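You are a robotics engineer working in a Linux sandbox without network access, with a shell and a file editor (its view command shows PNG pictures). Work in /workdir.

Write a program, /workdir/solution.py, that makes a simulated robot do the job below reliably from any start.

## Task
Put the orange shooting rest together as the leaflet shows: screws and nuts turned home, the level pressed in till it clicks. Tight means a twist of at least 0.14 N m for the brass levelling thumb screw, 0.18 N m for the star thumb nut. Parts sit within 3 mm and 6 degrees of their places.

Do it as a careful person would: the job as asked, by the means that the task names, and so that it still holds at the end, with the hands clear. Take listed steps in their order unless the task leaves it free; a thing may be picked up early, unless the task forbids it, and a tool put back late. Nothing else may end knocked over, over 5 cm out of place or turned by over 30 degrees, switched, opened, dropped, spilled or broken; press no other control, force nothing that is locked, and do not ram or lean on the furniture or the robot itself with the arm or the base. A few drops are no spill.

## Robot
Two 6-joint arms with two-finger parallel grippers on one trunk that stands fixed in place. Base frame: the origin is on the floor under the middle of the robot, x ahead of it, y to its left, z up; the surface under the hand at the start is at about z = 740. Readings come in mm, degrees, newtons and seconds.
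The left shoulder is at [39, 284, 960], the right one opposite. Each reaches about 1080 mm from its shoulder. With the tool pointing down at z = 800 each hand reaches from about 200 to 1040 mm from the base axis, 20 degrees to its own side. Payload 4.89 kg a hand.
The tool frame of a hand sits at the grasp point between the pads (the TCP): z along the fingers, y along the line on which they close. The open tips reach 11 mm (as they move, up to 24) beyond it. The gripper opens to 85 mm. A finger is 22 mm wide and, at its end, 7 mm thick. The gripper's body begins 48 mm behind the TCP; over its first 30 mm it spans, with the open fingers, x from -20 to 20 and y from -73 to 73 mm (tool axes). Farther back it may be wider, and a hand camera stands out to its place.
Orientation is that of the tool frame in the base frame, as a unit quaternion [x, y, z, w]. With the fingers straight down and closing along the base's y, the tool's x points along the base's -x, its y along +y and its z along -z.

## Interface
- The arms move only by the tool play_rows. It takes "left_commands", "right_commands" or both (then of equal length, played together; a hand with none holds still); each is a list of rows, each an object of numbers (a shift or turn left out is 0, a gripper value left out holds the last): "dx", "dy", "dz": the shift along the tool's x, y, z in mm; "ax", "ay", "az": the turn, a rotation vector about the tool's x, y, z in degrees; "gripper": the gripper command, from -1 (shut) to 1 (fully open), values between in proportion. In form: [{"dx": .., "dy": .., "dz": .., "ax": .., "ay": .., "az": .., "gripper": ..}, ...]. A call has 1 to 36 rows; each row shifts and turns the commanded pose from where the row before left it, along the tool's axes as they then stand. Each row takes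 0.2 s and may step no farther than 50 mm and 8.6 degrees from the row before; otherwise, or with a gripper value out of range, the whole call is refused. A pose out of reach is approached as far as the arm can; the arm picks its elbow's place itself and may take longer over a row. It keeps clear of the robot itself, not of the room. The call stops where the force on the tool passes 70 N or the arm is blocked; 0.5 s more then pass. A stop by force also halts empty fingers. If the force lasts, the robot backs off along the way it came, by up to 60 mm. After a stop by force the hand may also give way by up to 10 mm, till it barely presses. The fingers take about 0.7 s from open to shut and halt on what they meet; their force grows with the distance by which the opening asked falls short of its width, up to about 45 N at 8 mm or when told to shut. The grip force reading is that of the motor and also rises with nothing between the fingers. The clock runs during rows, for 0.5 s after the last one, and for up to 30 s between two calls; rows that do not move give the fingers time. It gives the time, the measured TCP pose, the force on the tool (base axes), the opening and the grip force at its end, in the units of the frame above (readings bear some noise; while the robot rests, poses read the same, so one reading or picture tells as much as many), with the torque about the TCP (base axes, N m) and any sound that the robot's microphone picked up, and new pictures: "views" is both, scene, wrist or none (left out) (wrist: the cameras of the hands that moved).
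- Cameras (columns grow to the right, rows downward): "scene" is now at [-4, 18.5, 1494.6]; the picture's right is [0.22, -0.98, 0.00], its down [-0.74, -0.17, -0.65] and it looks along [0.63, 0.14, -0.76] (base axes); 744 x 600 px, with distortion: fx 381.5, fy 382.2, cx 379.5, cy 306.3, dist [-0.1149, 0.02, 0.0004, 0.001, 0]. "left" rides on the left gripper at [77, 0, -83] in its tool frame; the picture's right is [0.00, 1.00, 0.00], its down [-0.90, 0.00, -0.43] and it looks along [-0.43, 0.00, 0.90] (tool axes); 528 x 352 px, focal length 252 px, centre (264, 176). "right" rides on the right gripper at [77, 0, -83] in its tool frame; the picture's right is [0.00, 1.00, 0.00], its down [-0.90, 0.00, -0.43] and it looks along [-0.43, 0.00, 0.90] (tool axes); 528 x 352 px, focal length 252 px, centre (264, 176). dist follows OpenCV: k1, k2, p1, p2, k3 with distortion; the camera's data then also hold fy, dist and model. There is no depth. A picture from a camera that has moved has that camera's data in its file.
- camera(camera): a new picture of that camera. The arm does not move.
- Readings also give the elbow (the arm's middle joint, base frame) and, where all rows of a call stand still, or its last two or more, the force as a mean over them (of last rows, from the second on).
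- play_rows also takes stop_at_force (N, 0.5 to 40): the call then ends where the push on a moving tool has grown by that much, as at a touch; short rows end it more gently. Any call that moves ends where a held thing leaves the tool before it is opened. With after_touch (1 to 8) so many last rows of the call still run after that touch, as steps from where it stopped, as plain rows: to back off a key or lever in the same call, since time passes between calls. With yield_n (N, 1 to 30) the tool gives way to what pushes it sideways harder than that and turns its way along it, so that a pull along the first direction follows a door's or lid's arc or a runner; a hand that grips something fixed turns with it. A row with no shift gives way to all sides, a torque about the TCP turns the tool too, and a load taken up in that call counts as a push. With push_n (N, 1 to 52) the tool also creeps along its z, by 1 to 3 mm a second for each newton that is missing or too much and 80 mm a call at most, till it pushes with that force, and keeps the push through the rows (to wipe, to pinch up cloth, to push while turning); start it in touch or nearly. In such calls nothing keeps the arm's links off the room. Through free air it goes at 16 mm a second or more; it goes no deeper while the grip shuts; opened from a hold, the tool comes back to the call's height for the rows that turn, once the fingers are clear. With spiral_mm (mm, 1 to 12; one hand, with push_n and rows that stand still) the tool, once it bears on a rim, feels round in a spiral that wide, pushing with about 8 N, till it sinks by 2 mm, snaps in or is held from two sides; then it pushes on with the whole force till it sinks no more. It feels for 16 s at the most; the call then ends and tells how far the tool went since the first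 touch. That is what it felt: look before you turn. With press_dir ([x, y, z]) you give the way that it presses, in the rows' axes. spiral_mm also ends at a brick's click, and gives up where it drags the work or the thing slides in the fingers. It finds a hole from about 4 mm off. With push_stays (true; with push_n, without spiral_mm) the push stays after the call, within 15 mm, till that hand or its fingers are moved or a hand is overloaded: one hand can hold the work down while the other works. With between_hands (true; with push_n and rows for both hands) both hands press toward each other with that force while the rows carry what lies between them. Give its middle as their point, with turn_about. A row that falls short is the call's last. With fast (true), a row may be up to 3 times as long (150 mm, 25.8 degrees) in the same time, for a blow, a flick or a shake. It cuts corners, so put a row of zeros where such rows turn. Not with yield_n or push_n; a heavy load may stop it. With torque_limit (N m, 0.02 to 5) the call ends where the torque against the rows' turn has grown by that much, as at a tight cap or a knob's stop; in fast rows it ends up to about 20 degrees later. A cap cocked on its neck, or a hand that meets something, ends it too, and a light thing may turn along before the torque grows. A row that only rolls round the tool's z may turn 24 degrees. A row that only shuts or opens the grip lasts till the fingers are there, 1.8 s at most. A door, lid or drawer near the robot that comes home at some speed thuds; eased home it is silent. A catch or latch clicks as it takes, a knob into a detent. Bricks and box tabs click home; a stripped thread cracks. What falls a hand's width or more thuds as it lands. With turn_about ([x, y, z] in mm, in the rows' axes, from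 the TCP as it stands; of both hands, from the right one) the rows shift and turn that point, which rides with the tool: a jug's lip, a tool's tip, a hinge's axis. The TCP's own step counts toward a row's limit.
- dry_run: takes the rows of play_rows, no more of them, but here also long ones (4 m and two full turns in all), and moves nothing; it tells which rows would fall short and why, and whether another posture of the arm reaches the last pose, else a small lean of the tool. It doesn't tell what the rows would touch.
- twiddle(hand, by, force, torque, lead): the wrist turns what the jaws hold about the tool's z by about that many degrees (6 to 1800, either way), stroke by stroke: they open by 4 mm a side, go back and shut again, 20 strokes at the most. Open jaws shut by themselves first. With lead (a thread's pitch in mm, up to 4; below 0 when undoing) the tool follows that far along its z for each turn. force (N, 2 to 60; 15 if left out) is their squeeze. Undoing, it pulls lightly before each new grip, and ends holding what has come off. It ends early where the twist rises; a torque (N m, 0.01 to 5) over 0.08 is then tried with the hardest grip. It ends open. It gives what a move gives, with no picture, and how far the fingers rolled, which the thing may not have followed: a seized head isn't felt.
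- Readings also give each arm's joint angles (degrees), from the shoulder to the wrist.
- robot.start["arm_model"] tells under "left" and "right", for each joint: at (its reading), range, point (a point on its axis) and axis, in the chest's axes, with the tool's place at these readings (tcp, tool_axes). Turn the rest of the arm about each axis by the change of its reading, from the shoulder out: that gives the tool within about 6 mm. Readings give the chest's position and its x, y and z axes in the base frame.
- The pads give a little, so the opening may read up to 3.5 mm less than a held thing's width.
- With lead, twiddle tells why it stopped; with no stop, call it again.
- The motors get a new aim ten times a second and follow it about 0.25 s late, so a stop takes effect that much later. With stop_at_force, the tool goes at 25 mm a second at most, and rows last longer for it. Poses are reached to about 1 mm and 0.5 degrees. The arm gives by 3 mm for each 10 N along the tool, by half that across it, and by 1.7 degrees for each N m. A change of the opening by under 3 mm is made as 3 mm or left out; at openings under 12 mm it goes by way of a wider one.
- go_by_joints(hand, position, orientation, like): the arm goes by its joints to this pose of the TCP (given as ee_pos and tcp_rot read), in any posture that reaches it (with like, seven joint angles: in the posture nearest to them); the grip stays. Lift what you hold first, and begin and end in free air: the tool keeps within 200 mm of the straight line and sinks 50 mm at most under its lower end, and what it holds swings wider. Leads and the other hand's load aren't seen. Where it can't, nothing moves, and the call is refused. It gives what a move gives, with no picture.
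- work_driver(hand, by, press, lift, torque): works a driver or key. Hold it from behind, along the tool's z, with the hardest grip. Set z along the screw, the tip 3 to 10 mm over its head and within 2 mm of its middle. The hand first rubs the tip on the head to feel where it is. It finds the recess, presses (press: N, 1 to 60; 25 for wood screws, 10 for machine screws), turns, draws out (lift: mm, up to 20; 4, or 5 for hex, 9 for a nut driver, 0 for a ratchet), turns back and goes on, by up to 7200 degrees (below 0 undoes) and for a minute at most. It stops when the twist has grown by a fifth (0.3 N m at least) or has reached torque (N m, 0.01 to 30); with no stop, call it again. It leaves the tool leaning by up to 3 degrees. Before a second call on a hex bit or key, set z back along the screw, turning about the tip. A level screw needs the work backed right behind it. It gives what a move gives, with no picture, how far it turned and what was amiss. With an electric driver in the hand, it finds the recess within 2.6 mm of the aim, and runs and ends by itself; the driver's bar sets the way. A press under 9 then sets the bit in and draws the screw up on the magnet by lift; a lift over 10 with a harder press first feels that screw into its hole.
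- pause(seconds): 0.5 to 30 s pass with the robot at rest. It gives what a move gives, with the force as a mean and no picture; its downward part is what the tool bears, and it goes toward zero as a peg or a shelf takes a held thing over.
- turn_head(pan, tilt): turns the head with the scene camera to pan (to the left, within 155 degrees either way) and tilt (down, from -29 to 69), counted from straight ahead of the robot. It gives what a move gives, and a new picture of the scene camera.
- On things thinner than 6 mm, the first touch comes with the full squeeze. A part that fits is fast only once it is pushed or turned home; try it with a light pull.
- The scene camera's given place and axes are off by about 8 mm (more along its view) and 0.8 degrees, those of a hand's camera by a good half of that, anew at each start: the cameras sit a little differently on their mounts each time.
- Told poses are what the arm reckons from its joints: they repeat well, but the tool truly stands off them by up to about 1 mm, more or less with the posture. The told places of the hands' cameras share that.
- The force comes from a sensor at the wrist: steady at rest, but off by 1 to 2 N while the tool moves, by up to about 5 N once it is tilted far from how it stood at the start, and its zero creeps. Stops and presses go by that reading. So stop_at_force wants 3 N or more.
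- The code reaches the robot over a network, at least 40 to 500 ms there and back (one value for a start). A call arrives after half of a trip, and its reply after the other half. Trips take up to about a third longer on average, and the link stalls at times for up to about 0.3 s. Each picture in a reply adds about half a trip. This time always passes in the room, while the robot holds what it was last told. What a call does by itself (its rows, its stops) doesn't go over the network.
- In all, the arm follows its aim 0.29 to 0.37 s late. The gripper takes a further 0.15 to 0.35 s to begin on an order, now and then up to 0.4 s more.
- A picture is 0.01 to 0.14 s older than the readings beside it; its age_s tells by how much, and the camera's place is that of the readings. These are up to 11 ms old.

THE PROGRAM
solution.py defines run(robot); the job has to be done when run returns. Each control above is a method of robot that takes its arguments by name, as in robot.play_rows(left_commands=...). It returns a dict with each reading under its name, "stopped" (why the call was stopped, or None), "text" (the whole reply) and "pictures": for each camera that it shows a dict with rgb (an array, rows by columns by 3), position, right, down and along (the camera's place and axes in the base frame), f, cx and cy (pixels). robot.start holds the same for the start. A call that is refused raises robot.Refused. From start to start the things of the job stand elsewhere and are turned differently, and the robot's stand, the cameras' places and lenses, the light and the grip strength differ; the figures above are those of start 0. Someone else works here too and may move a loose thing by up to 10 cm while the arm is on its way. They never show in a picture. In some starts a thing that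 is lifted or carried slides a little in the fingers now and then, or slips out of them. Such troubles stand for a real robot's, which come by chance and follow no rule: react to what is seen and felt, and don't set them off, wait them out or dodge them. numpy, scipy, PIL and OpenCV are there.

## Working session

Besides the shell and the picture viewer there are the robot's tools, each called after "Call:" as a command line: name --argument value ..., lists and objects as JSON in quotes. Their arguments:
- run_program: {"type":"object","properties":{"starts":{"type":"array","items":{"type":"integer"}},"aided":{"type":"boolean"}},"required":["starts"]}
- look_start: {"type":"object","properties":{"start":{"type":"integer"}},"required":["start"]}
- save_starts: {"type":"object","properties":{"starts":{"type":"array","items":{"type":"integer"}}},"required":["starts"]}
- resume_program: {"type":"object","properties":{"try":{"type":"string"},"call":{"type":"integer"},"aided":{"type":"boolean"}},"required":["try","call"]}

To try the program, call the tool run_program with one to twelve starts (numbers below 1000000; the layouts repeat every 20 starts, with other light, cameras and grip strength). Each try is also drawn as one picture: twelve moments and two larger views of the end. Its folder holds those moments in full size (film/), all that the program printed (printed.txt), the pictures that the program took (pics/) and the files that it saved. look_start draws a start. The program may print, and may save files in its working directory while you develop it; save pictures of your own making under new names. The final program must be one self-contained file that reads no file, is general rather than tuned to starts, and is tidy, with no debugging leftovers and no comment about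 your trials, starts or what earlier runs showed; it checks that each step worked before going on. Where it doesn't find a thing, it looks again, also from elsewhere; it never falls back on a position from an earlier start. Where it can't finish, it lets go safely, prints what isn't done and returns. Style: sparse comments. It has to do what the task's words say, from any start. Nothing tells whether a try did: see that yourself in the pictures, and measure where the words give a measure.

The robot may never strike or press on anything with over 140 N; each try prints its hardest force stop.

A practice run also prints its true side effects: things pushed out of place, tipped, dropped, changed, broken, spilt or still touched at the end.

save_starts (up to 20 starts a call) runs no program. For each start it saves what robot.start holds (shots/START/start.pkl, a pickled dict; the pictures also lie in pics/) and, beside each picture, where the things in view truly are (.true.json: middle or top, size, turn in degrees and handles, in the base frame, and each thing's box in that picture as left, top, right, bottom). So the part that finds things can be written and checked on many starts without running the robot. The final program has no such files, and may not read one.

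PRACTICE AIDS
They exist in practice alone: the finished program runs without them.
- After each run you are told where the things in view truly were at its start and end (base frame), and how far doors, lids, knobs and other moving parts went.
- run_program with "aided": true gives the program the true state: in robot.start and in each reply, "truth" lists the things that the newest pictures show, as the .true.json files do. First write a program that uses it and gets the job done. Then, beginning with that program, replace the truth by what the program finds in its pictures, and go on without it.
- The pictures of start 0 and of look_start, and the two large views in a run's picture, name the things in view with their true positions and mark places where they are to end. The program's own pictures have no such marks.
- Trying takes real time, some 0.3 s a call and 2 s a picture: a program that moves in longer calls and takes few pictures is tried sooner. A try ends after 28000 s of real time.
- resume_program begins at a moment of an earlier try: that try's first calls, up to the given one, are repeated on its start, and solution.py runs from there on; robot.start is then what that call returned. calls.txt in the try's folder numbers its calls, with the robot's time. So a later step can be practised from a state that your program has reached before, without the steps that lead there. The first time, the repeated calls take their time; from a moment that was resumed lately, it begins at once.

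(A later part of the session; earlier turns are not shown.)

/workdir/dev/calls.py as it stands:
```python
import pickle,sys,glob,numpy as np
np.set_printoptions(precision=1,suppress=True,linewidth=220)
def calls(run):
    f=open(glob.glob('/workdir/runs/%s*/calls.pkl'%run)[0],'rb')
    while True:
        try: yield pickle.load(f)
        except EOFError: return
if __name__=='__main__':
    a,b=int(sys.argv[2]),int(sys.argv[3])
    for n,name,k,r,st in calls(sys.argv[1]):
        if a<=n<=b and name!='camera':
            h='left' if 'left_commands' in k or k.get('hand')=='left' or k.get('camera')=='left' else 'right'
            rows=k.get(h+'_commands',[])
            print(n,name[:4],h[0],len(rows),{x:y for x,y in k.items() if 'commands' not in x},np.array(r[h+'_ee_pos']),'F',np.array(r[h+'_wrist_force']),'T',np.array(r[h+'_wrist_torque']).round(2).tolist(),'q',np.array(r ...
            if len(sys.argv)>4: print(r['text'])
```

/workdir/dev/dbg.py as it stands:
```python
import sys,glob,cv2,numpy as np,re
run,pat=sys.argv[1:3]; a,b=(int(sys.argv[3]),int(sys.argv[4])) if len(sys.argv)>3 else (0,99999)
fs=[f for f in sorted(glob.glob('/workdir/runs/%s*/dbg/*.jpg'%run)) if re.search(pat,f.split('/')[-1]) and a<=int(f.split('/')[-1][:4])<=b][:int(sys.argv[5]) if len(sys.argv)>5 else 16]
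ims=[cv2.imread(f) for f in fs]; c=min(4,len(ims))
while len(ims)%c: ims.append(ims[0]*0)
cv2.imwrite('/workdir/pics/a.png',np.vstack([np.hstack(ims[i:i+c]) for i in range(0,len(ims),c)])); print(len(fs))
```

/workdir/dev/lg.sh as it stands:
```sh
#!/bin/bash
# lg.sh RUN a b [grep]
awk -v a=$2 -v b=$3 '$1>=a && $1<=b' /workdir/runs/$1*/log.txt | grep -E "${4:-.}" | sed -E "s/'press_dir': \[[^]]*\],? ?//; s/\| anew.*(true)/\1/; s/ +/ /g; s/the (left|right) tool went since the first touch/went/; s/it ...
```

```bash
cd /workdir && for s in 41 47 43; do echo "== $s"; grep -E "DROP|TROUBLE|GAVE|drag |force on the tool passe" runs/024_start$s/log.txt | grep -v "slipped out" | awk '{k=$0; sub(/^[0-9]+ [0-9]+ /,"",k); if(k!=p) print $0; p=k}' | sed -E 's/ +/ /g; s/ tilt.*//' | cut -c1-90 | head -30 | awk '{$2=""; printf "%s; ", $0} END {print ""}'; done; grep -hE "STOP[0-9]+ [^t]|STOP[0-9]+ the force" runs/024_start4[137]/log.txt | grep -vE "sank|sunk" | sed -E 's/ +/ /g' | cut -c1-170 | head -14
```

```text
== 41
62  DROP screw [-103. 113.5 152.1]; 113  DROP column [102.6 162.6 48.5]; 182  DROP screw [-94.3 121. 120.1]; 234  DROP bag [ 1. -174.5 14.8]; 284  DROP screw [-168.3 211.1 106.6]; 324  . play r 1 [ 508.8 -137.4 811.3] F [-4. -0.3 7.6] gap 29.0 STOP1 the force on the; 324  TROUBLE the right arm did not arrive: stopped in row 1 (right hand): the force on; 364  TROUBLE the fingers met something on the way to the screw; 380  TROUBLE the screw is not where it was; 400  TROUBLE the fingers met something on the way to the screw; 416  TROUBLE the screw is not where it was; 462  TROUBLE the fingers met something on the way to the screw; 475  . play r 21 [ 472.4 -209.7 822.7] F [-2.1 -1.2 4.8] gap 42.9 STOP21 the force on; 475  TROUBLE the right arm did not arrive: stopped in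 row 21 (right hand): the force o; 556  DROP level [-121.3 12.3 128. ]; 690  DROP wheel [ 10.1 58. 122.7]; 794  DROP cradle [ 90. -295.1 169.6]; 840  DROP jaw [-213.5 -20.2 41. ]; 914  TROUBLE the fingers met something on the way to the jaw; 1112  DROP washer [ -35.3 -247.9 169.5]; 1176  DROP nut [-121. -68.9 73.5]; 1201  DROP nut [-51.3 -15.6 214.7]; 1226  TROUBLE the nut is not where it was; 1250  . play r 1 [ 516.6 -152.7 816.9] F [-0.4 -2.2 -0.1] gap 28.7 STOP1 the force on; 1250  TROUBLE the right arm did not arrive: stopped in row 1 (right hand): the force o; 1286  TROUBLE the fingers met something on the way to the nut; 1323  TROUBLE the right arm did not arrive: None; 1341  TROUBLE the left arm did not arrive: None; 1359  TROUBLE the right arm did not arrive: None; 1377  TROUBLE the left arm did not arrive: None; 
== 47
63  DROP screw [-81.4 358.9 132.6]; 150  DROP column [ 55.3 162.5 103.3]; 218  DROP screw [ 42.6 -86.8 75.7]; 326  TROUBLE the screw is nowhere to be seen; 347  DROP screw [-81.5 246.5 86.3]; 383  DROP nut [-262.3 64.3 -0.6]; 578  TROUBLE the screw is nowhere to be seen; 636  DROP wheel [-65.4 328.8 86.6]; 743  TROUBLE the screw is nowhere to be seen; 743  GAVE UP screw the screw is nowhere to be seen; 757  DROP level [-183.8 -28.2 95.1]; 864  DROP ring [-45. 215.9 120. ]; 968  DROP cradle [ 21.4 -304.9 168.8]; 1020  DROP jaw [-106.6 -159.8 156.8]; 1076  DROP jaw [ -54.7 -150.7 183.2]; 1266  DROP washer [-148. -390.6 244.4]; 1290  DROP washer [-106.1 -277.3 267.9]; 1304  TROUBLE no clear way for the left arm; 1430  GAVE UP washer the washer would not go into its place; 1467  drag washer right [-26. -97. 0.] 15.0; 1541  TROUBLE the washer can be neither gripped nor dragged; 1681  TROUBLE the washer is nowhere to be seen; 1807  GAVE UP washer the washer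 is nowhere to be seen; 1969  TROUBLE the right arm did not arrive: None; 1970  . play r 17 [ 665.4 -128.2 934.1] F [-0.2 4.8 3.9] gap 28.1 STOP14 the force on; 1970  TROUBLE the right arm did not arrive: stopped in row 14 (right hand): the force; 1971  . play r 7 [ 670.4 -130. 933.6] F [1. 3.1 0.4] gap 28.3 STOP4 the force on the t; 1971  TROUBLE the right arm did not arrive: stopped in row 4 (right hand): the force o; 1997  TROUBLE no clear way for the right arm; 1998  . play r 10 [ 662.2 -123.8 927.7] F [-3.1 -1.5 2.6] gap 28.3 STOP5 the force on; 
== 43
63  DROP screw [ 32.5 178.5 106. ]; 87  DROP screw [-96.1 83.7 66.2]; 172  DROP column [ 62.1 182.1 103.6]; 192  TROUBLE the fingers met something on the way to the screw; 254  DROP screw [-125.1 188.4 99.1]; 548  DROP level [-188.5 95.1 54.6]; 652  DROP ring [-44.4 215.3 120.5]; 703  DROP wheel [-33.5 345.6 102.2]; 804  DROP cradle [ 68.7 -172.1 169.6]; 904  DROP jaw [ -78.9 -322.8 87.2]; 957  DROP washer [ 18.6 -5.5 208.9]; 983  DROP washer [ -73.5 -386. 157. ]; 1075  TROUBLE the fingers missed the washer; 1100  TROUBLE the washer can be neither gripped nor dragged; 1287  TROUBLE the washer is nowhere to be seen; 1316  TROUBLE the washer can be neither gripped nor dragged; 1632  GAVE UP washer the washer would not go into its place; 1691  TROUBLE the washer can be neither gripped nor dragged; 1943  TROUBLE the washer is nowhere to be seen; 2083  GAVE UP washer the washer is nowhere to be seen; 2099  DROP nut [-231.4 -26.2 155.3]; 2303  drag nut left [-6.5 24.3 0. ] 0.0; 2372  drag nut left [ 0. 25.1 0. ] 0.0; 2404  TROUBLE the nut could not be brought to its place; 2416  drag nut left [-17.8 -17.8 0. ] 15.0; 2456  drag nut left [-6.5 24.3 0. ] 15.0; 2491  drag nut left [ 0. 25.1 0. ] 0.0; 2527  drag nut left [-25.1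 0. 0. ] 15.0; 2560  TROUBLE the nut could not be brought to its place; 2571  drag nut left [-25.1 0. 0. ] 15.0; 
324 1031 . play r 1 [ 508.8 -137.4 811.3] F [-4. -0.3 7.6] gap 29.0 STOP1 the force on the tool passed its limit at 76 N (the readings are from after the stop)
475 1316 . play r 21 [ 472.4 -209.7 822.7] F [-2.1 -1.2 4.8] gap 42.9 STOP21 the force on the tool passed its limit at 70 N (the readings are from after the stop)
1250 3120 . play r 1 [ 516.6 -152.7 816.9] F [-0.4 -2.2 -0.1] gap 28.7 STOP1 the force on the tool passed its limit at 93 N (the readings are from after the stop)
3585 7602 . play r 8 {'push_n': 6, 'press_dir': [0.0, -0.0, 1.0]} [577.8 -81. 808.7] F [-0.2 0.2 -0.6] gap 0.0 STOP3 the force on the tool passed its limit at 70 N (the r
1970 4962 . play r 17 [ 665.4 -128.2 934.1] F [-0.2 4.8 3.9] gap 28.1 STOP14 the force on the tool passed its limit at 98 N (the readings are from after the stop)
1971 4963 . play r 7 [ 670.4 -130. 933.6] F [1. 3.1 0.4] gap 28.3 STOP4 the force on the tool passed its limit at 78 N (the readings are from after the stop)
1998 5009 . play r 10 [ 662.2 -123.8 927.7] F [-3.1 -1.5 2.6] gap 28.3 STOP5 the force on the tool passed its limit at 100 N (the readings are from after the stop)
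1999 5011 . play r 10 [ 670.1 -127. 927.3] F [-7.1 1.7 4.6] gap 28.3 STOP5 the force on the tool passed its limit at 96 N (the readings are from after the stop)
2026 5057 . play r 14 [641.5 -93. 927.6] F [ 0.2 -1.3 4.9] gap 28.1 STOP5 the force on the tool passed its limit at 76 N (the readings are from after the stop)
2027 5058 . play r 12 [ 648.9 -100.7 927.2] F [-0.4 2.1 2.5] gap 28.3 STOP5 the force on the tool passed its limit at 95 N (the readings are from after the stop)
2051 5101 . play r 10 [610.2 -80.4 900.2] F [-2.5 1.5 3.1] gap 27.6 STOP7 the force on the tool passed its limit at 96 N (the readings are from after the stop)
2052 5103 . play r 10 [606.4 -83.3 898.2] F [4.7 4.7 5.7] gap 28.1 STOP5 the force on the tool passed its limit at 86 N (the readings are from after the stop)
```

```bash
cd /workdir && W=190 dev/lg.sh 024_start41 284 326; python dev/calls.py 024_start41 314 325 | cut -c1-170; python dev/dbg.py 024_start41 'screw' 296 326 8
```

```text
284 948 DROP screw [-168.3 211.1 106.6] tilt 70 yaw 83
285 949 TROUBLE the screw slipped out of the fingers
292 960 guide [-0.3 -0.1 0.1] [-0. 0. -0.1] q 0.74
297 974 study screw kept -381 -0.60 [-167.5 211.2 1.6] tilt 70 yaw 78 true d[ 33.9 -46.8 11.6] tilt 72/70 yaw 98
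307 988 study screw kept 358 0.49 [-200.4 257.1 -9.3] tilt 71 yaw 80 true d[-0.2 -0.5 0.3] tilt 72/71 yaw 98
307 988 MOVE screw right w 30 lean 75 tilt 15>3 from [-200.4 257.1 -9.3] tilt 71 yaw 81 to [-144.5 -184.6 3.5] tilt 72 yaw 45 
312 1006 reach screw q 0.55 [ 0.7 -1.3 0.4] true d[ 0.3 -1.7 0.6] tilt 72/71 yaw 98
321 1020 . play r 1 [425.7 313.8 773.9] F [-0.3 0. 0.4] gap 29.7 
324 1031 . play r 1 [ 508.8 -137.4 811.3] F [-4. -0.3 7.6] gap 29.0 STOP1 the force on the tool passed its limit at 76 N (the readings are from after the stop)
324 1031 TROUBLE the right arm did not arrive: stopped in row 1 (right hand): the force on the tool passed its limit at 76 N (the readings are from after the stop); the commanded pose is now
314 play r 1 {} [414.9 312.9 812.3] F [ 0.  -0.2  0.3] T [-0.02, 0.04, 0.02] q [ 58.3  51.6   0.   68.2 129.2 102.2 -18.6] 43.2 
315 play r 1 {} [415.8 313.  812.5] F [-0.3 -0.5  0.3] T [0.01, -0.02, 0.02] q [ 58.3  51.6   0.   68.1 129.1 102.2 -18.7] 43.2 
316 play r 21 {'stop_at_force': 4.0} [426.1 313.4 774.3] F [0.1 0.4 0.7] T [-0.13, 0.07, -0.02] q [ 57.6  55.    0.   67.8 132.3 102.1 -19.3] 43.2 
317 play r 1 {} [426.2 313.3 774.4] F [-0.2  0.1  0. ] T [-0.05, 0.0, -0.01] q [ 57.5  55.    0.   67.6 131.9 101.6 -19.4] 43.2 
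318 play r 1 {} [426.1 314.5 774.3] F [-0.1  0.   0.6] T [-0.06, 0.03, 0.01] q [ 57.6  55.2   0.   67.3 131.7 101.6 -19.3] 43.2 
319 play r 1 {} [425.9 314.6 774.3] F [-0.1 -0.2  0.3] T [-0.02, 0.03, 0.04] q [ 57.7  55.1   0.   67.6 132.2 102.1 -19.3] 43.2 
320 play r 1 {} [425.8 313.8 773.9] F [0.  0.4 0.1] T [-0.09, 0.02, 0.01] q [ 57.7  55.1   0.   67.7 132.3 102.1 -19.3] 33.3 
321 play r 1 {} [425.7 313.8 773.9] F [-0.3  0.   0.4] T [-0.07, 0.01, 0.01] q [ 57.7  55.1   0.   67.7 132.3 102.1 -19.3] 29.7 
322 play r 8 {'stop_at_force': 20} [425.7 314.5 796. ] F [ 0.1 -0.3 -1.4] T [0.03, 0.02, 0.0] q [ 57.7  53.5   0.   67.3 130.3 102.1 -19.3] 29.7 
323 play r 34 {} [ 508.7 -137.4  811.1] F [-0.2 -1.  38.5] T [-0.8, -0.24, -0.05] q [ 17.6  21.7   0.  120.2 145.4  90.1 -27.6] 29.0 
324 play r 1 {} [ 508.8 -137.4  811.3] F [-4.  -0.3  7.6] T [-0.19, 0.03, -0.03] q [ 17.6  21.7   0.  120.  144.9  90.1 -27.5] 29.0 stopped in row 1 (right hand): the for
325 play r 23 {} [ 513.5 -140.   810.1] F [ 6.1  9.3 35.8] T [-0.64, 0.01, 0.28] q [ 18.9  22.8   0.  118.  142.5  93.9  63.3] 29.0 
5
```

View /workdir/pics/a.png

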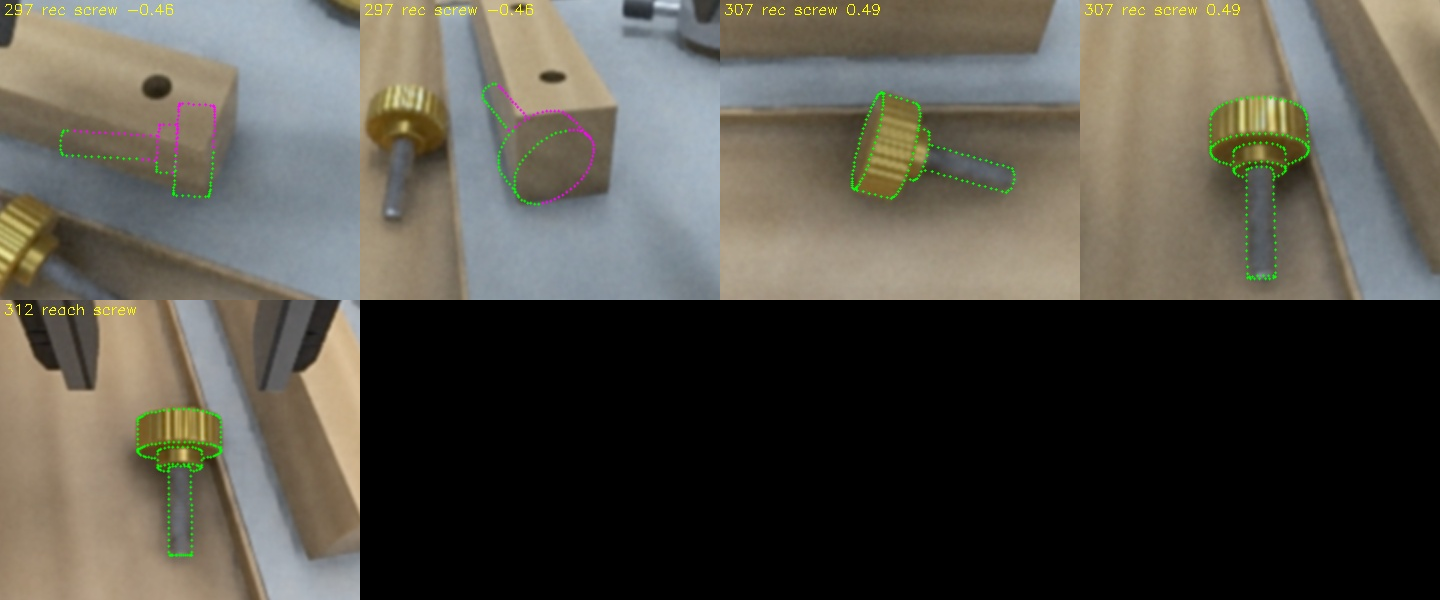

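```bash
cd /workdir && W=170 dev/lg.sh 024_start41 190 284 "MOVE|DROP|study|TROUBLE" | head -20; cat > dev/tr.py <<'EOF'
import sys,numpy as np
from calls import calls
run,n=sys.argv[1],int(sys.argv[2]); last=None
for k,name,a,r,st in calls(run):
    if r.get('truth') and k<=n: last=(k,r['truth'])
    if k>n: break
print(last[0],[(t['name'][-14:],[round(c) for c in t['centre']],t['tilt'],t['yaw']) for t in last[1] if not sys.argv[3:] or any(w in t['name'] for w in sys.argv[3:])])
EOF
cd dev; python tr.py 024_start41 345; python tr.py 024_start41 364
```

```text
195 583 study screw kept 197 0.32 [-95.1 123.5 6. ] tilt 72 yaw 42 true d[1.2 0.7 1.2] tilt 82/72 yaw -151
195 583 MOVE screw left w 30 lean 45 tilt 38>45 from [-98. 122.5 11.6] tilt 83 yaw 39 to [ 62.8 -107.8 0.8] tilt 0 yaw 0 
220 646 study screw kept 356 0.69 [ 63.4 -106.7 8.4] tilt 1 yaw -1 true d[-0.7 -0.8 0.7] tilt 0/1 yaw 89
220 646 MOVE screw right w 30 lean 0 tilt 0>0 from [ 62.7 -107.3 8.4] tilt 0 yaw 0 to [ 62.7 -107.3 8.4] tilt 0 yaw 0 BLOCKED by bag
224 653 study bag kept 2271 0.70 [ 31.3 -164.6 0.9] tilt 1 yaw -1 true d[-0.1 -1.3 1. ] tilt 0/1 yaw 179
224 653 MOVE bag right w 50 lean -15 tilt 14>15 from [ 31.3 -164.6 0.9] tilt 1 yaw -1 to [ -80. -200. -0.] tilt 0 yaw 0 
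234 676 DROP bag [ 1. -174.5 14.8] tilt 1 yaw -0
235 678 TROUBLE the bag slipped out of the fingers
246 699 study screw kept 375 0.72 [ 63.1 -107.6 8.4] tilt 1 yaw 0 true d[-0.8 -1.1 0.8] tilt 0/1 yaw 89
246 699 MOVE screw right w 30 lean 0 tilt 0>0 from [ 62.6 -107.2 8.4] tilt 0 yaw 0 to [ 62.6 -107.2 8.4] tilt 0 yaw 0 
264 894 study screw kept 373 0.72 [ 63.3 -107.6 0.7] tilt 1 yaw 1 true d[ 0.4 -1.3 0.1] tilt 0/1 yaw 94
270 914 study screw kept 404 0.60 [-207. 274. -7.6] tilt 71 yaw 90 true d[-0.2 -1.3 1.8] tilt 72/71 yaw -90
270 914 MOVE screw right w 30 lean 75 tilt 15>3 from [-207. 274. -7.6] tilt 71 yaw 90 to [-154.7 -160. 3.5] tilt 72 yaw 0 
284 948 DROP screw [-168.3 211.1 106.6] tilt 70 yaw 83
345 [('ss thrust ring', [580, 235, 764], 0, -90.0), ('height wheel', [590, 355, 767], 0, -90.0), ('square column', [699, 240, 803], 0, -179.0), ('ack bag cradle', [695, -314, 782], 4, 116.0), ('ipped stop pin', [710, 365, 798], 0, -90.0), ('steel side jaw', [414, -1, 754], 0, 139.0), ('e nylon washer', [545, -365, 765], 0, -90.0), ('steel side jaw', [454, -259, 766], 0, 16.0), ('e nylon washer', [490, -365, 765], 0, -90.0), ('ather sand bag', [497, -184, 777], 90, -163.0), ('ng thumb screw', [495, -130, 763], 72, -4.0), ('ng thumb screw', [687, -87, 777], 0, 94.0), ('ng thumb screw', [687, 129, 777], 0, 42.0), ('d spirit level', [386, 205, 751], 90, 84.0), ('star thumb nut', [459, 168, 764], 71, -137.0), ('star thumb nut', [430, -135, 756], 0, 169.0)]
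364 [('ss thrust ring', [580, 235, 764], 0, -90.0), ('height wheel', [590, 355, 767], 0, -90.0), ('square column', [699, 240, 803], 0, -179.0), ('ack bag cradle', [695, -314, 782], 4, 116.0), ('ipped stop pin', [710, 365, 798], 0, -90.0), ('steel side jaw', [414, -1, 754], 0, 139.0), ('e nylon washer', [545, -365, 765], 0, -90.0), ('steel side jaw', [454, -259, 766], 0, 16.0), ('e nylon washer', [490, -365, 765], 0, -90.0), ('ather sand bag', [500, -181, 777], 90, -163.0), ('ng thumb screw', [495, -130, 763], 72, -4.0), ('ng thumb screw', [687, -87, 777], 0, 94.0), ('ng thumb screw', [687, 130, 777], 0, 42.0), ('d spirit level', [386, 205, 751], 90, 84.0), ('star thumb nut', [459, 168, 764], 71, -137.0), ('star thumb nut', [430, -135, 756], 0, 169.0)]
```

```bash
cd /workdir && python - <<'EOF'
import glob,cv2,numpy as np
def pick(run,a,b,pat,n):
    return [f for f in sorted(glob.glob('runs/%s*/dbg/*.jpg'%run)) if pat in f and a<=int(f.split('/')[-1][:4])<=b][:n]
fs=pick('024_start44',1327,1327,'pin',2)+pick('024_start44',1363,1363,'pin',2)+pick('024_start56',1523,1523,'pin',2)+pick('024_start56',1690,1690,'pin',2)+pick('024_start56',1734,1740,'pin',4)
ims=[cv2.imread(f) for f in fs]
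while len(ims)%4: ims.append(ims[0]*0)
cv2.imwrite('pics/a.png',np.vstack([np.hstack(ims[i:i+4]) for i in range(0,len(ims),4)]))
EOF
sed -n '1,215p' src/c_vision.py
```

```text
# ---------------------------------------------------------------- pictures

# Mean and spread of log red/green, log blue/green and log brightness, counted from the board's grey.
GREY = ((0, 0, 0.02), (0.02, 0.02, 0.14))
TONES = {
    'board': [GREY, ((0, 0, -0.35), (0.025, 0.03, 0.22))],
    'wood': [((0.24, -0.35, -0.15), (0.03, 0.05, 0.2)), ((0.25, -0.36, -0.55), (0.04, 0.06, 0.3))],
    'orange': [((0.77, -0.54, -0.88), (0.1, 0.17, 0.35))],
    'brass': [((0.3, -1.0, -0.5), (0.1, 0.25, 0.4)), ((0.15, -0.65, 0.3), (0.1, 0.25, 0.3))],
    'steel': [((0, 0.02, -0.3), (0.025, 0.03, 0.4)), ((0.1, -0.12, -0.7), (0.08, 0.13, 0.35)), GREY],
    'black': [((0, 0.02, -1.2), (0.03, 0.04, 0.3)), ((0.2, -0.3, -1.6), (0.13, 0.25, 0.45))],
    'leather': [((0.4, -0.4, -0.89), (0.05, 0.09, 0.28))],
    'white': [((0.02, -0.04, 0.1), (0.02, 0.03, 0.22)), GREY],
    'green': [((-0.18, -1.2, 0.2), (0.05, 0.4, 0.22))],
    'red': [((1.03, -0.07, -1.07), (0.15, 0.07, 0.22))],
    'hole': [((0.08, -0.06, -1.1), (0.1, 0.12, 0.6))],
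    None: [((0.15, -0.2, -0.3), (0.2, 0.3, 0.6))],
}
AREA = 0.12
# What gives a part away from afar: its tones, their height over the table, and the weight of stray edges.
SIGNS = {'ring': (['brass'], [3], 0), 'wheel': (['black', 'steel'], [8], 1), 'pin': (['red'], [9], 0),
         'washer': (['white'], [3], 0.5), 'cradle': (['black'], [20, 38], 0), 'bag': (['leather'], [35], 0),
         'column': (['black'], [22, 54], 0.3), 'screw': (['brass'], [15, 45], 0), 'nut': (['black'], [12, 27], 0),
         'level': (['green', 'black'], [14], 0), 'jaw': (['steel'], [8], 1.5)}


def pose_of(picture):
    u, _, vt = np.linalg.svd(np.c_[picture['right'], picture['down'], picture['along']])
    T = shift(*picture['position'])
    T[:3, :3] = u @ vt
    return T


def sample(image, uv):
    uv = uv.astype(np.float32)
    return cv2.remap(image, uv[..., 0], uv[..., 1], cv2.INTER_LINEAR, borderMode=cv2.BORDER_REPLICATE)


class View:
    """A picture from a hand camera, and what the known things lead one to expect in it."""

    def __init__(self, picture, arm):
        self.arm, self.tool, self.gap, self.told = arm, arm.pose, arm.gap, pose_of(picture)
        self.focal, self.middle = picture['f'], np.array([picture['cx'], picture['cy']])
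        self.image = cv2.GaussianBlur(np.sqrt(picture['rgb'].astype(np.float32) / 255 + 0.01), (0, 0), 0.7)
        self.size = np.array(self.image.shape[1::-1])
        self.likelihoods = {}
        self.place()

    def place(self):
        self.pose = shift(*self.arm.bias) @ self.told @ self.arm.mount
        self.eye, self.back = self.pose[:3, 3], inv(self.pose)

    def afresh(self):
        """Forgets what was worked out with an earlier calibration."""
        self.__dict__.pop('colour', None)
        self.likelihoods = {}
        return self

    def project(self, points):
        local = apply(self.back, points)
        depth = np.maximum(local[..., 2], 1)
        return local[..., :2] / depth[..., None] * self.focal + self.middle, depth

    def render(self, solids):
        """The depth and the number of the nearest solid at each pixel."""
        u, v = ((np.arange(0.5, n, 2, dtype=np.float32) - c) / self.focal for n, c in zip(self.size, self.middle))
        depth, index = np.full((len(v), len(u)), 3000, np.float32), np.full((len(v), len(u)), -1, np.int16)
        for i, s in enumerate(solids):
            uv, z = self.project(s.corners)
            least, most = (uv.min(0), uv.max(0) + 2) if z.min() > 1 else ((0, 0), self.size)
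            (u0, v0), (u1, v1) = np.clip([least, most], 0, self.size).astype(int) // 2
            if z.max() > 1 and u0 < u1 and v0 < v1:
                n = (s.normals @ self.pose[:3, :3]).astype(np.float32)[..., None, None]
                rate = n[:, 0] * u[u0:u1] + (n[:, 1] * v[v0:v1, None] + n[:, 2] + 1e-7)
                room = (s.offsets - s.normals @ self.eye).astype(np.float32)
                if room.min() < 0:
                    near = rate / np.where(abs(room) < 1e-3, 1e-3, room)[:, None, None]
                    enter = near[room < 0].min(0)
                    hit = (enter > near[room >= 0].max(0)) & (enter * depth[v0:v1, u0:u1] > 1)
                    depth[v0:v1, u0:u1][hit], index[v0:v1, u0:u1][hit] = 1 / enter[hit], i
        return [a.repeat(2, 0).repeat(2, 1) for a in (depth, index)]

    def expect(self, solids, margin=3):
        """Takes the solids as the background against which a thing is looked for."""
        self.place()
        fingers, body = hand_model(round(self.gap))
        hand = cv2.erode(self.render(moved(fingers + body[:-3], self.tool))[0], np.ones((2 * margin + 1,) * 2))
        depth, index = self.render(solids)
        self.depth = np.minimum(depth, hand)
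        self.depth[:3], self.depth[-3:], self.depth[:, :3], self.depth[:, -3:] = 0, 0, 0, 0
        self.behind = np.array([s.tone for s in solids] + ['black', None], object)
        self.index = np.where(hand < depth, len(solids), index).astype(np.int16)
        self.maps = {}
        return self

    def colour(self):
        """Log red/green, log blue/green and log brightness, counted from the board's grey."""
        logs = 2 * np.log(self.image) - self.arm.grey
        return np.dstack([logs[..., 0] - logs[..., 1], logs[..., 2] - logs[..., 1], logs[..., 1]]).astype(np.float32)

    def grain(self):
        """The strength of edges, times the cosine and sine of twice their direction."""
        dx, dy = (cv2.Sobel(self.image, -1, k, 1 - k, scale=0.125) for k in (1, 0))
        xx, xy, yy = (np.sum(a * b, -1) for a, b in ((dx, dx), (dx, dy), (dy, dy)))
        return np.dstack([xx - yy, 2 * xy]) / (xx + yy + 0.02 ** 2)[..., None]

    def likelihood(self, tone):
        if tone not in self.likelihoods:
            total = 0.03
            for mean, spread in np.float32(TONES[tone]):
                d = cv2.transform(cv2.transform(self.colour, np.c_[np.eye(3), -mean] / spread[:, None]) ** 2, np.ones((1, 3)))
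                total = total + cv2.pow(1 + d / 6, -4.5) / np.float32(14 * spread.prod() * len(TONES[tone]))
            self.likelihoods[tone] = total
        return self.likelihoods[tone]

    def evidence(self, tone):
        """For each pixel, from -1 to 1: how much more it looks like this tone than like the background."""
        if not self.maps:
            self.maps[None] = np.max([self.likelihood(t) * cv2.dilate(np.uint8(self.behind == t)[self.index], np.ones((4, 4)))
                                      for t in set(self.behind)], 0)
        if tone not in self.maps:
            evidence = np.tanh(np.log(self.likelihood(tone) / self.maps[None]) / 3)
            self.maps[tone] = np.minimum(evidence, np.float32(np.where(self.behind == None, 0.25, 1))[self.index])
        return self.maps[tone]

    def sees(self, points):
        uv, depth = self.project(points)
        u, v = np.moveaxis(np.clip(uv + 0.5, 0, self.size - 1).astype(int), -1, 0)
        return depth < self.depth[v, u] + 4

    def outline(self, shape, pose):
        """The edge samples in sight: point, pixel, normal, length in pixels and whether on the silhouette."""
        eye = apply(inv(pose), self.eye)
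        rows = shape.edges_from(eye)
        points = apply(pose, rows[:, :3])
        uv = self.project(points)[0]
        along = (self.project(apply(pose, rows[:, :3] + 0.1 * rows[:, 3:6]))[0] - uv) * 10
        ray = eye - rows[:, :3]
        rim = np.sum(ray * rows[:, 6:9], 1) * np.sum(ray * rows[:, 9:12], 1) < 0
        return points, uv, unit(along)[:, ::-1] * (-1, 1), norm(along) * rows[:, 12], rim

    def match(self, uv, normal, reach):
        """The offset and strength of the best edge within reach along each normal."""
        steps = np.arange(-reach - 1, reach + 1.01, 0.5)
        line = uv[:, None] + normal[:, None] * steps[:, None]
        side = normal[:, None, ::-1] * (-1, 1)
        left, right = sample(self.image, line - side), sample(self.image, line + side)
        profile = (left + right + sample(self.image, line)) / 3
        slope = norm(profile[:, 2:] - profile[:, :-2])
        a, b, c = slope[:, :-2], slope[:, 1:-1], slope[:, 2:]
        strength = b ** 2 / (b ** 2 + 0.022 ** 2 + 0.5 * norm(left - right)[:, 2:-2] ** 2) * ((b > a) & (b >= c))
        best = np.argmax(strength * b ** 0.25 * np.exp(-1.45 * (steps[2:-2] / reach) ** 2), 1)
        a, b, c, strength = (k[np.arange(len(uv)), best] for k in (a, b, c, strength))
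        return steps[2:-2][best] + 0.25 * (a - c) / np.minimum(a - 2 * b + c, -1e-6) * (strength > 0), strength

    def residuals(self, shape, pose, reach):
        """For each edge sample: its point, the pixels it moves per mm, its offset and its weight."""
        points, uv, normal, length, _ = self.outline(shape, pose)
        seen = self.sees(points)
        if not seen.any():
            return np.zeros((0, 3)), np.zeros((0, 3)), np.zeros(0), np.zeros(0)
        points, uv, normal, length = points[seen], uv[seen], normal[seen], length[seen]
        offset, strength = self.match(uv, normal, reach)
        depth = (points - self.eye) @ self.pose[:3, 2]
        rate = np.c_[normal * self.focal, -np.sum(normal * (uv - self.middle), 1)] / depth[:, None]
        return points, rate @ self.pose[:3, :3].T, offset, strength * np.minimum(length / 4, 1)

    def surface(self, shape, pose):
        """The surface samples that face the camera: point, pixel, area in pixels and tone."""
        rows, tones = shape.skin
        eye = apply(inv(pose), self.eye)
        facing = np.sum(unit(eye - rows[:, :3]) * rows[:, 3:6], 1)
        keep = np.nonzero((facing > 0.15) & (tones != None))[0]
        keep = keep[~shape.hides(rows[keep, :3], eye)]
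        points = apply(pose, rows[keep, :3])
        uv, depth = self.project(points)
        return points, uv, rows[keep, 6] * facing[keep] * (self.focal / depth) ** 2, tones[keep]

    def support(self, shape, pose):
        """The evidence for the shape at this pose, and the most that there could be in sight."""
        points, uv, normal, length, rim = self.outline(shape, pose)
        length = length * self.sees(points)
        if length.sum() < 5:
            return 0.0, 0.0
        offset, strength = self.match(uv, normal, 2)
        doubt = np.where(rim, 0.35, 0.2)
        found, most = length @ (strength * np.exp(-offset ** 2 / 2) - doubt), length @ (1 - doubt)
        points, uv, area, tones = self.surface(shape, pose)
        area = area * self.sees(points) * AREA * norm(apply(pose, shape.centre) - self.eye) / self.focal
        for tone in set(tones):
            evidence = sample(self.evidence(tone), uv[None, tones == tone])[0]
            found, most = found + area[tones == tone] @ evidence, most + area[tones == tone] @ abs(evidence)
        mask = np.zeros(self.depth.shape, np.uint8)
        for solid in shape.solids:
            cv2.fillConvexPoly(mask, cv2.convexHull(np.int32(self.project(apply(pose, solid.corners))[0] + 0.5)), 1)
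        around = cv2.dilate(mask, np.ones((11, 11))) > cv2.dilate(mask, np.ones((5, 5)))
        spill = np.max([self.evidence(t)[around] for t in set(tones)] + [np.zeros(around.sum())], 0) ** 2
        return found - 0.3 * spill.sum(), most


def twist_rows(points, rate, frame):
    """How each edge sample moves when its body is shifted along, and turned about, the frame's axes."""
    return np.c_[rate @ frame[:3, :3], np.radians(np.cross(points - frame[:3, 3], rate)) @ frame[:3, :3]]


def stepped(frame, x):
    return frame @ shift(*x[:3]) @ turn(x[3:6])


def solve(rows, offset, weight, reach, spread, drift):
```

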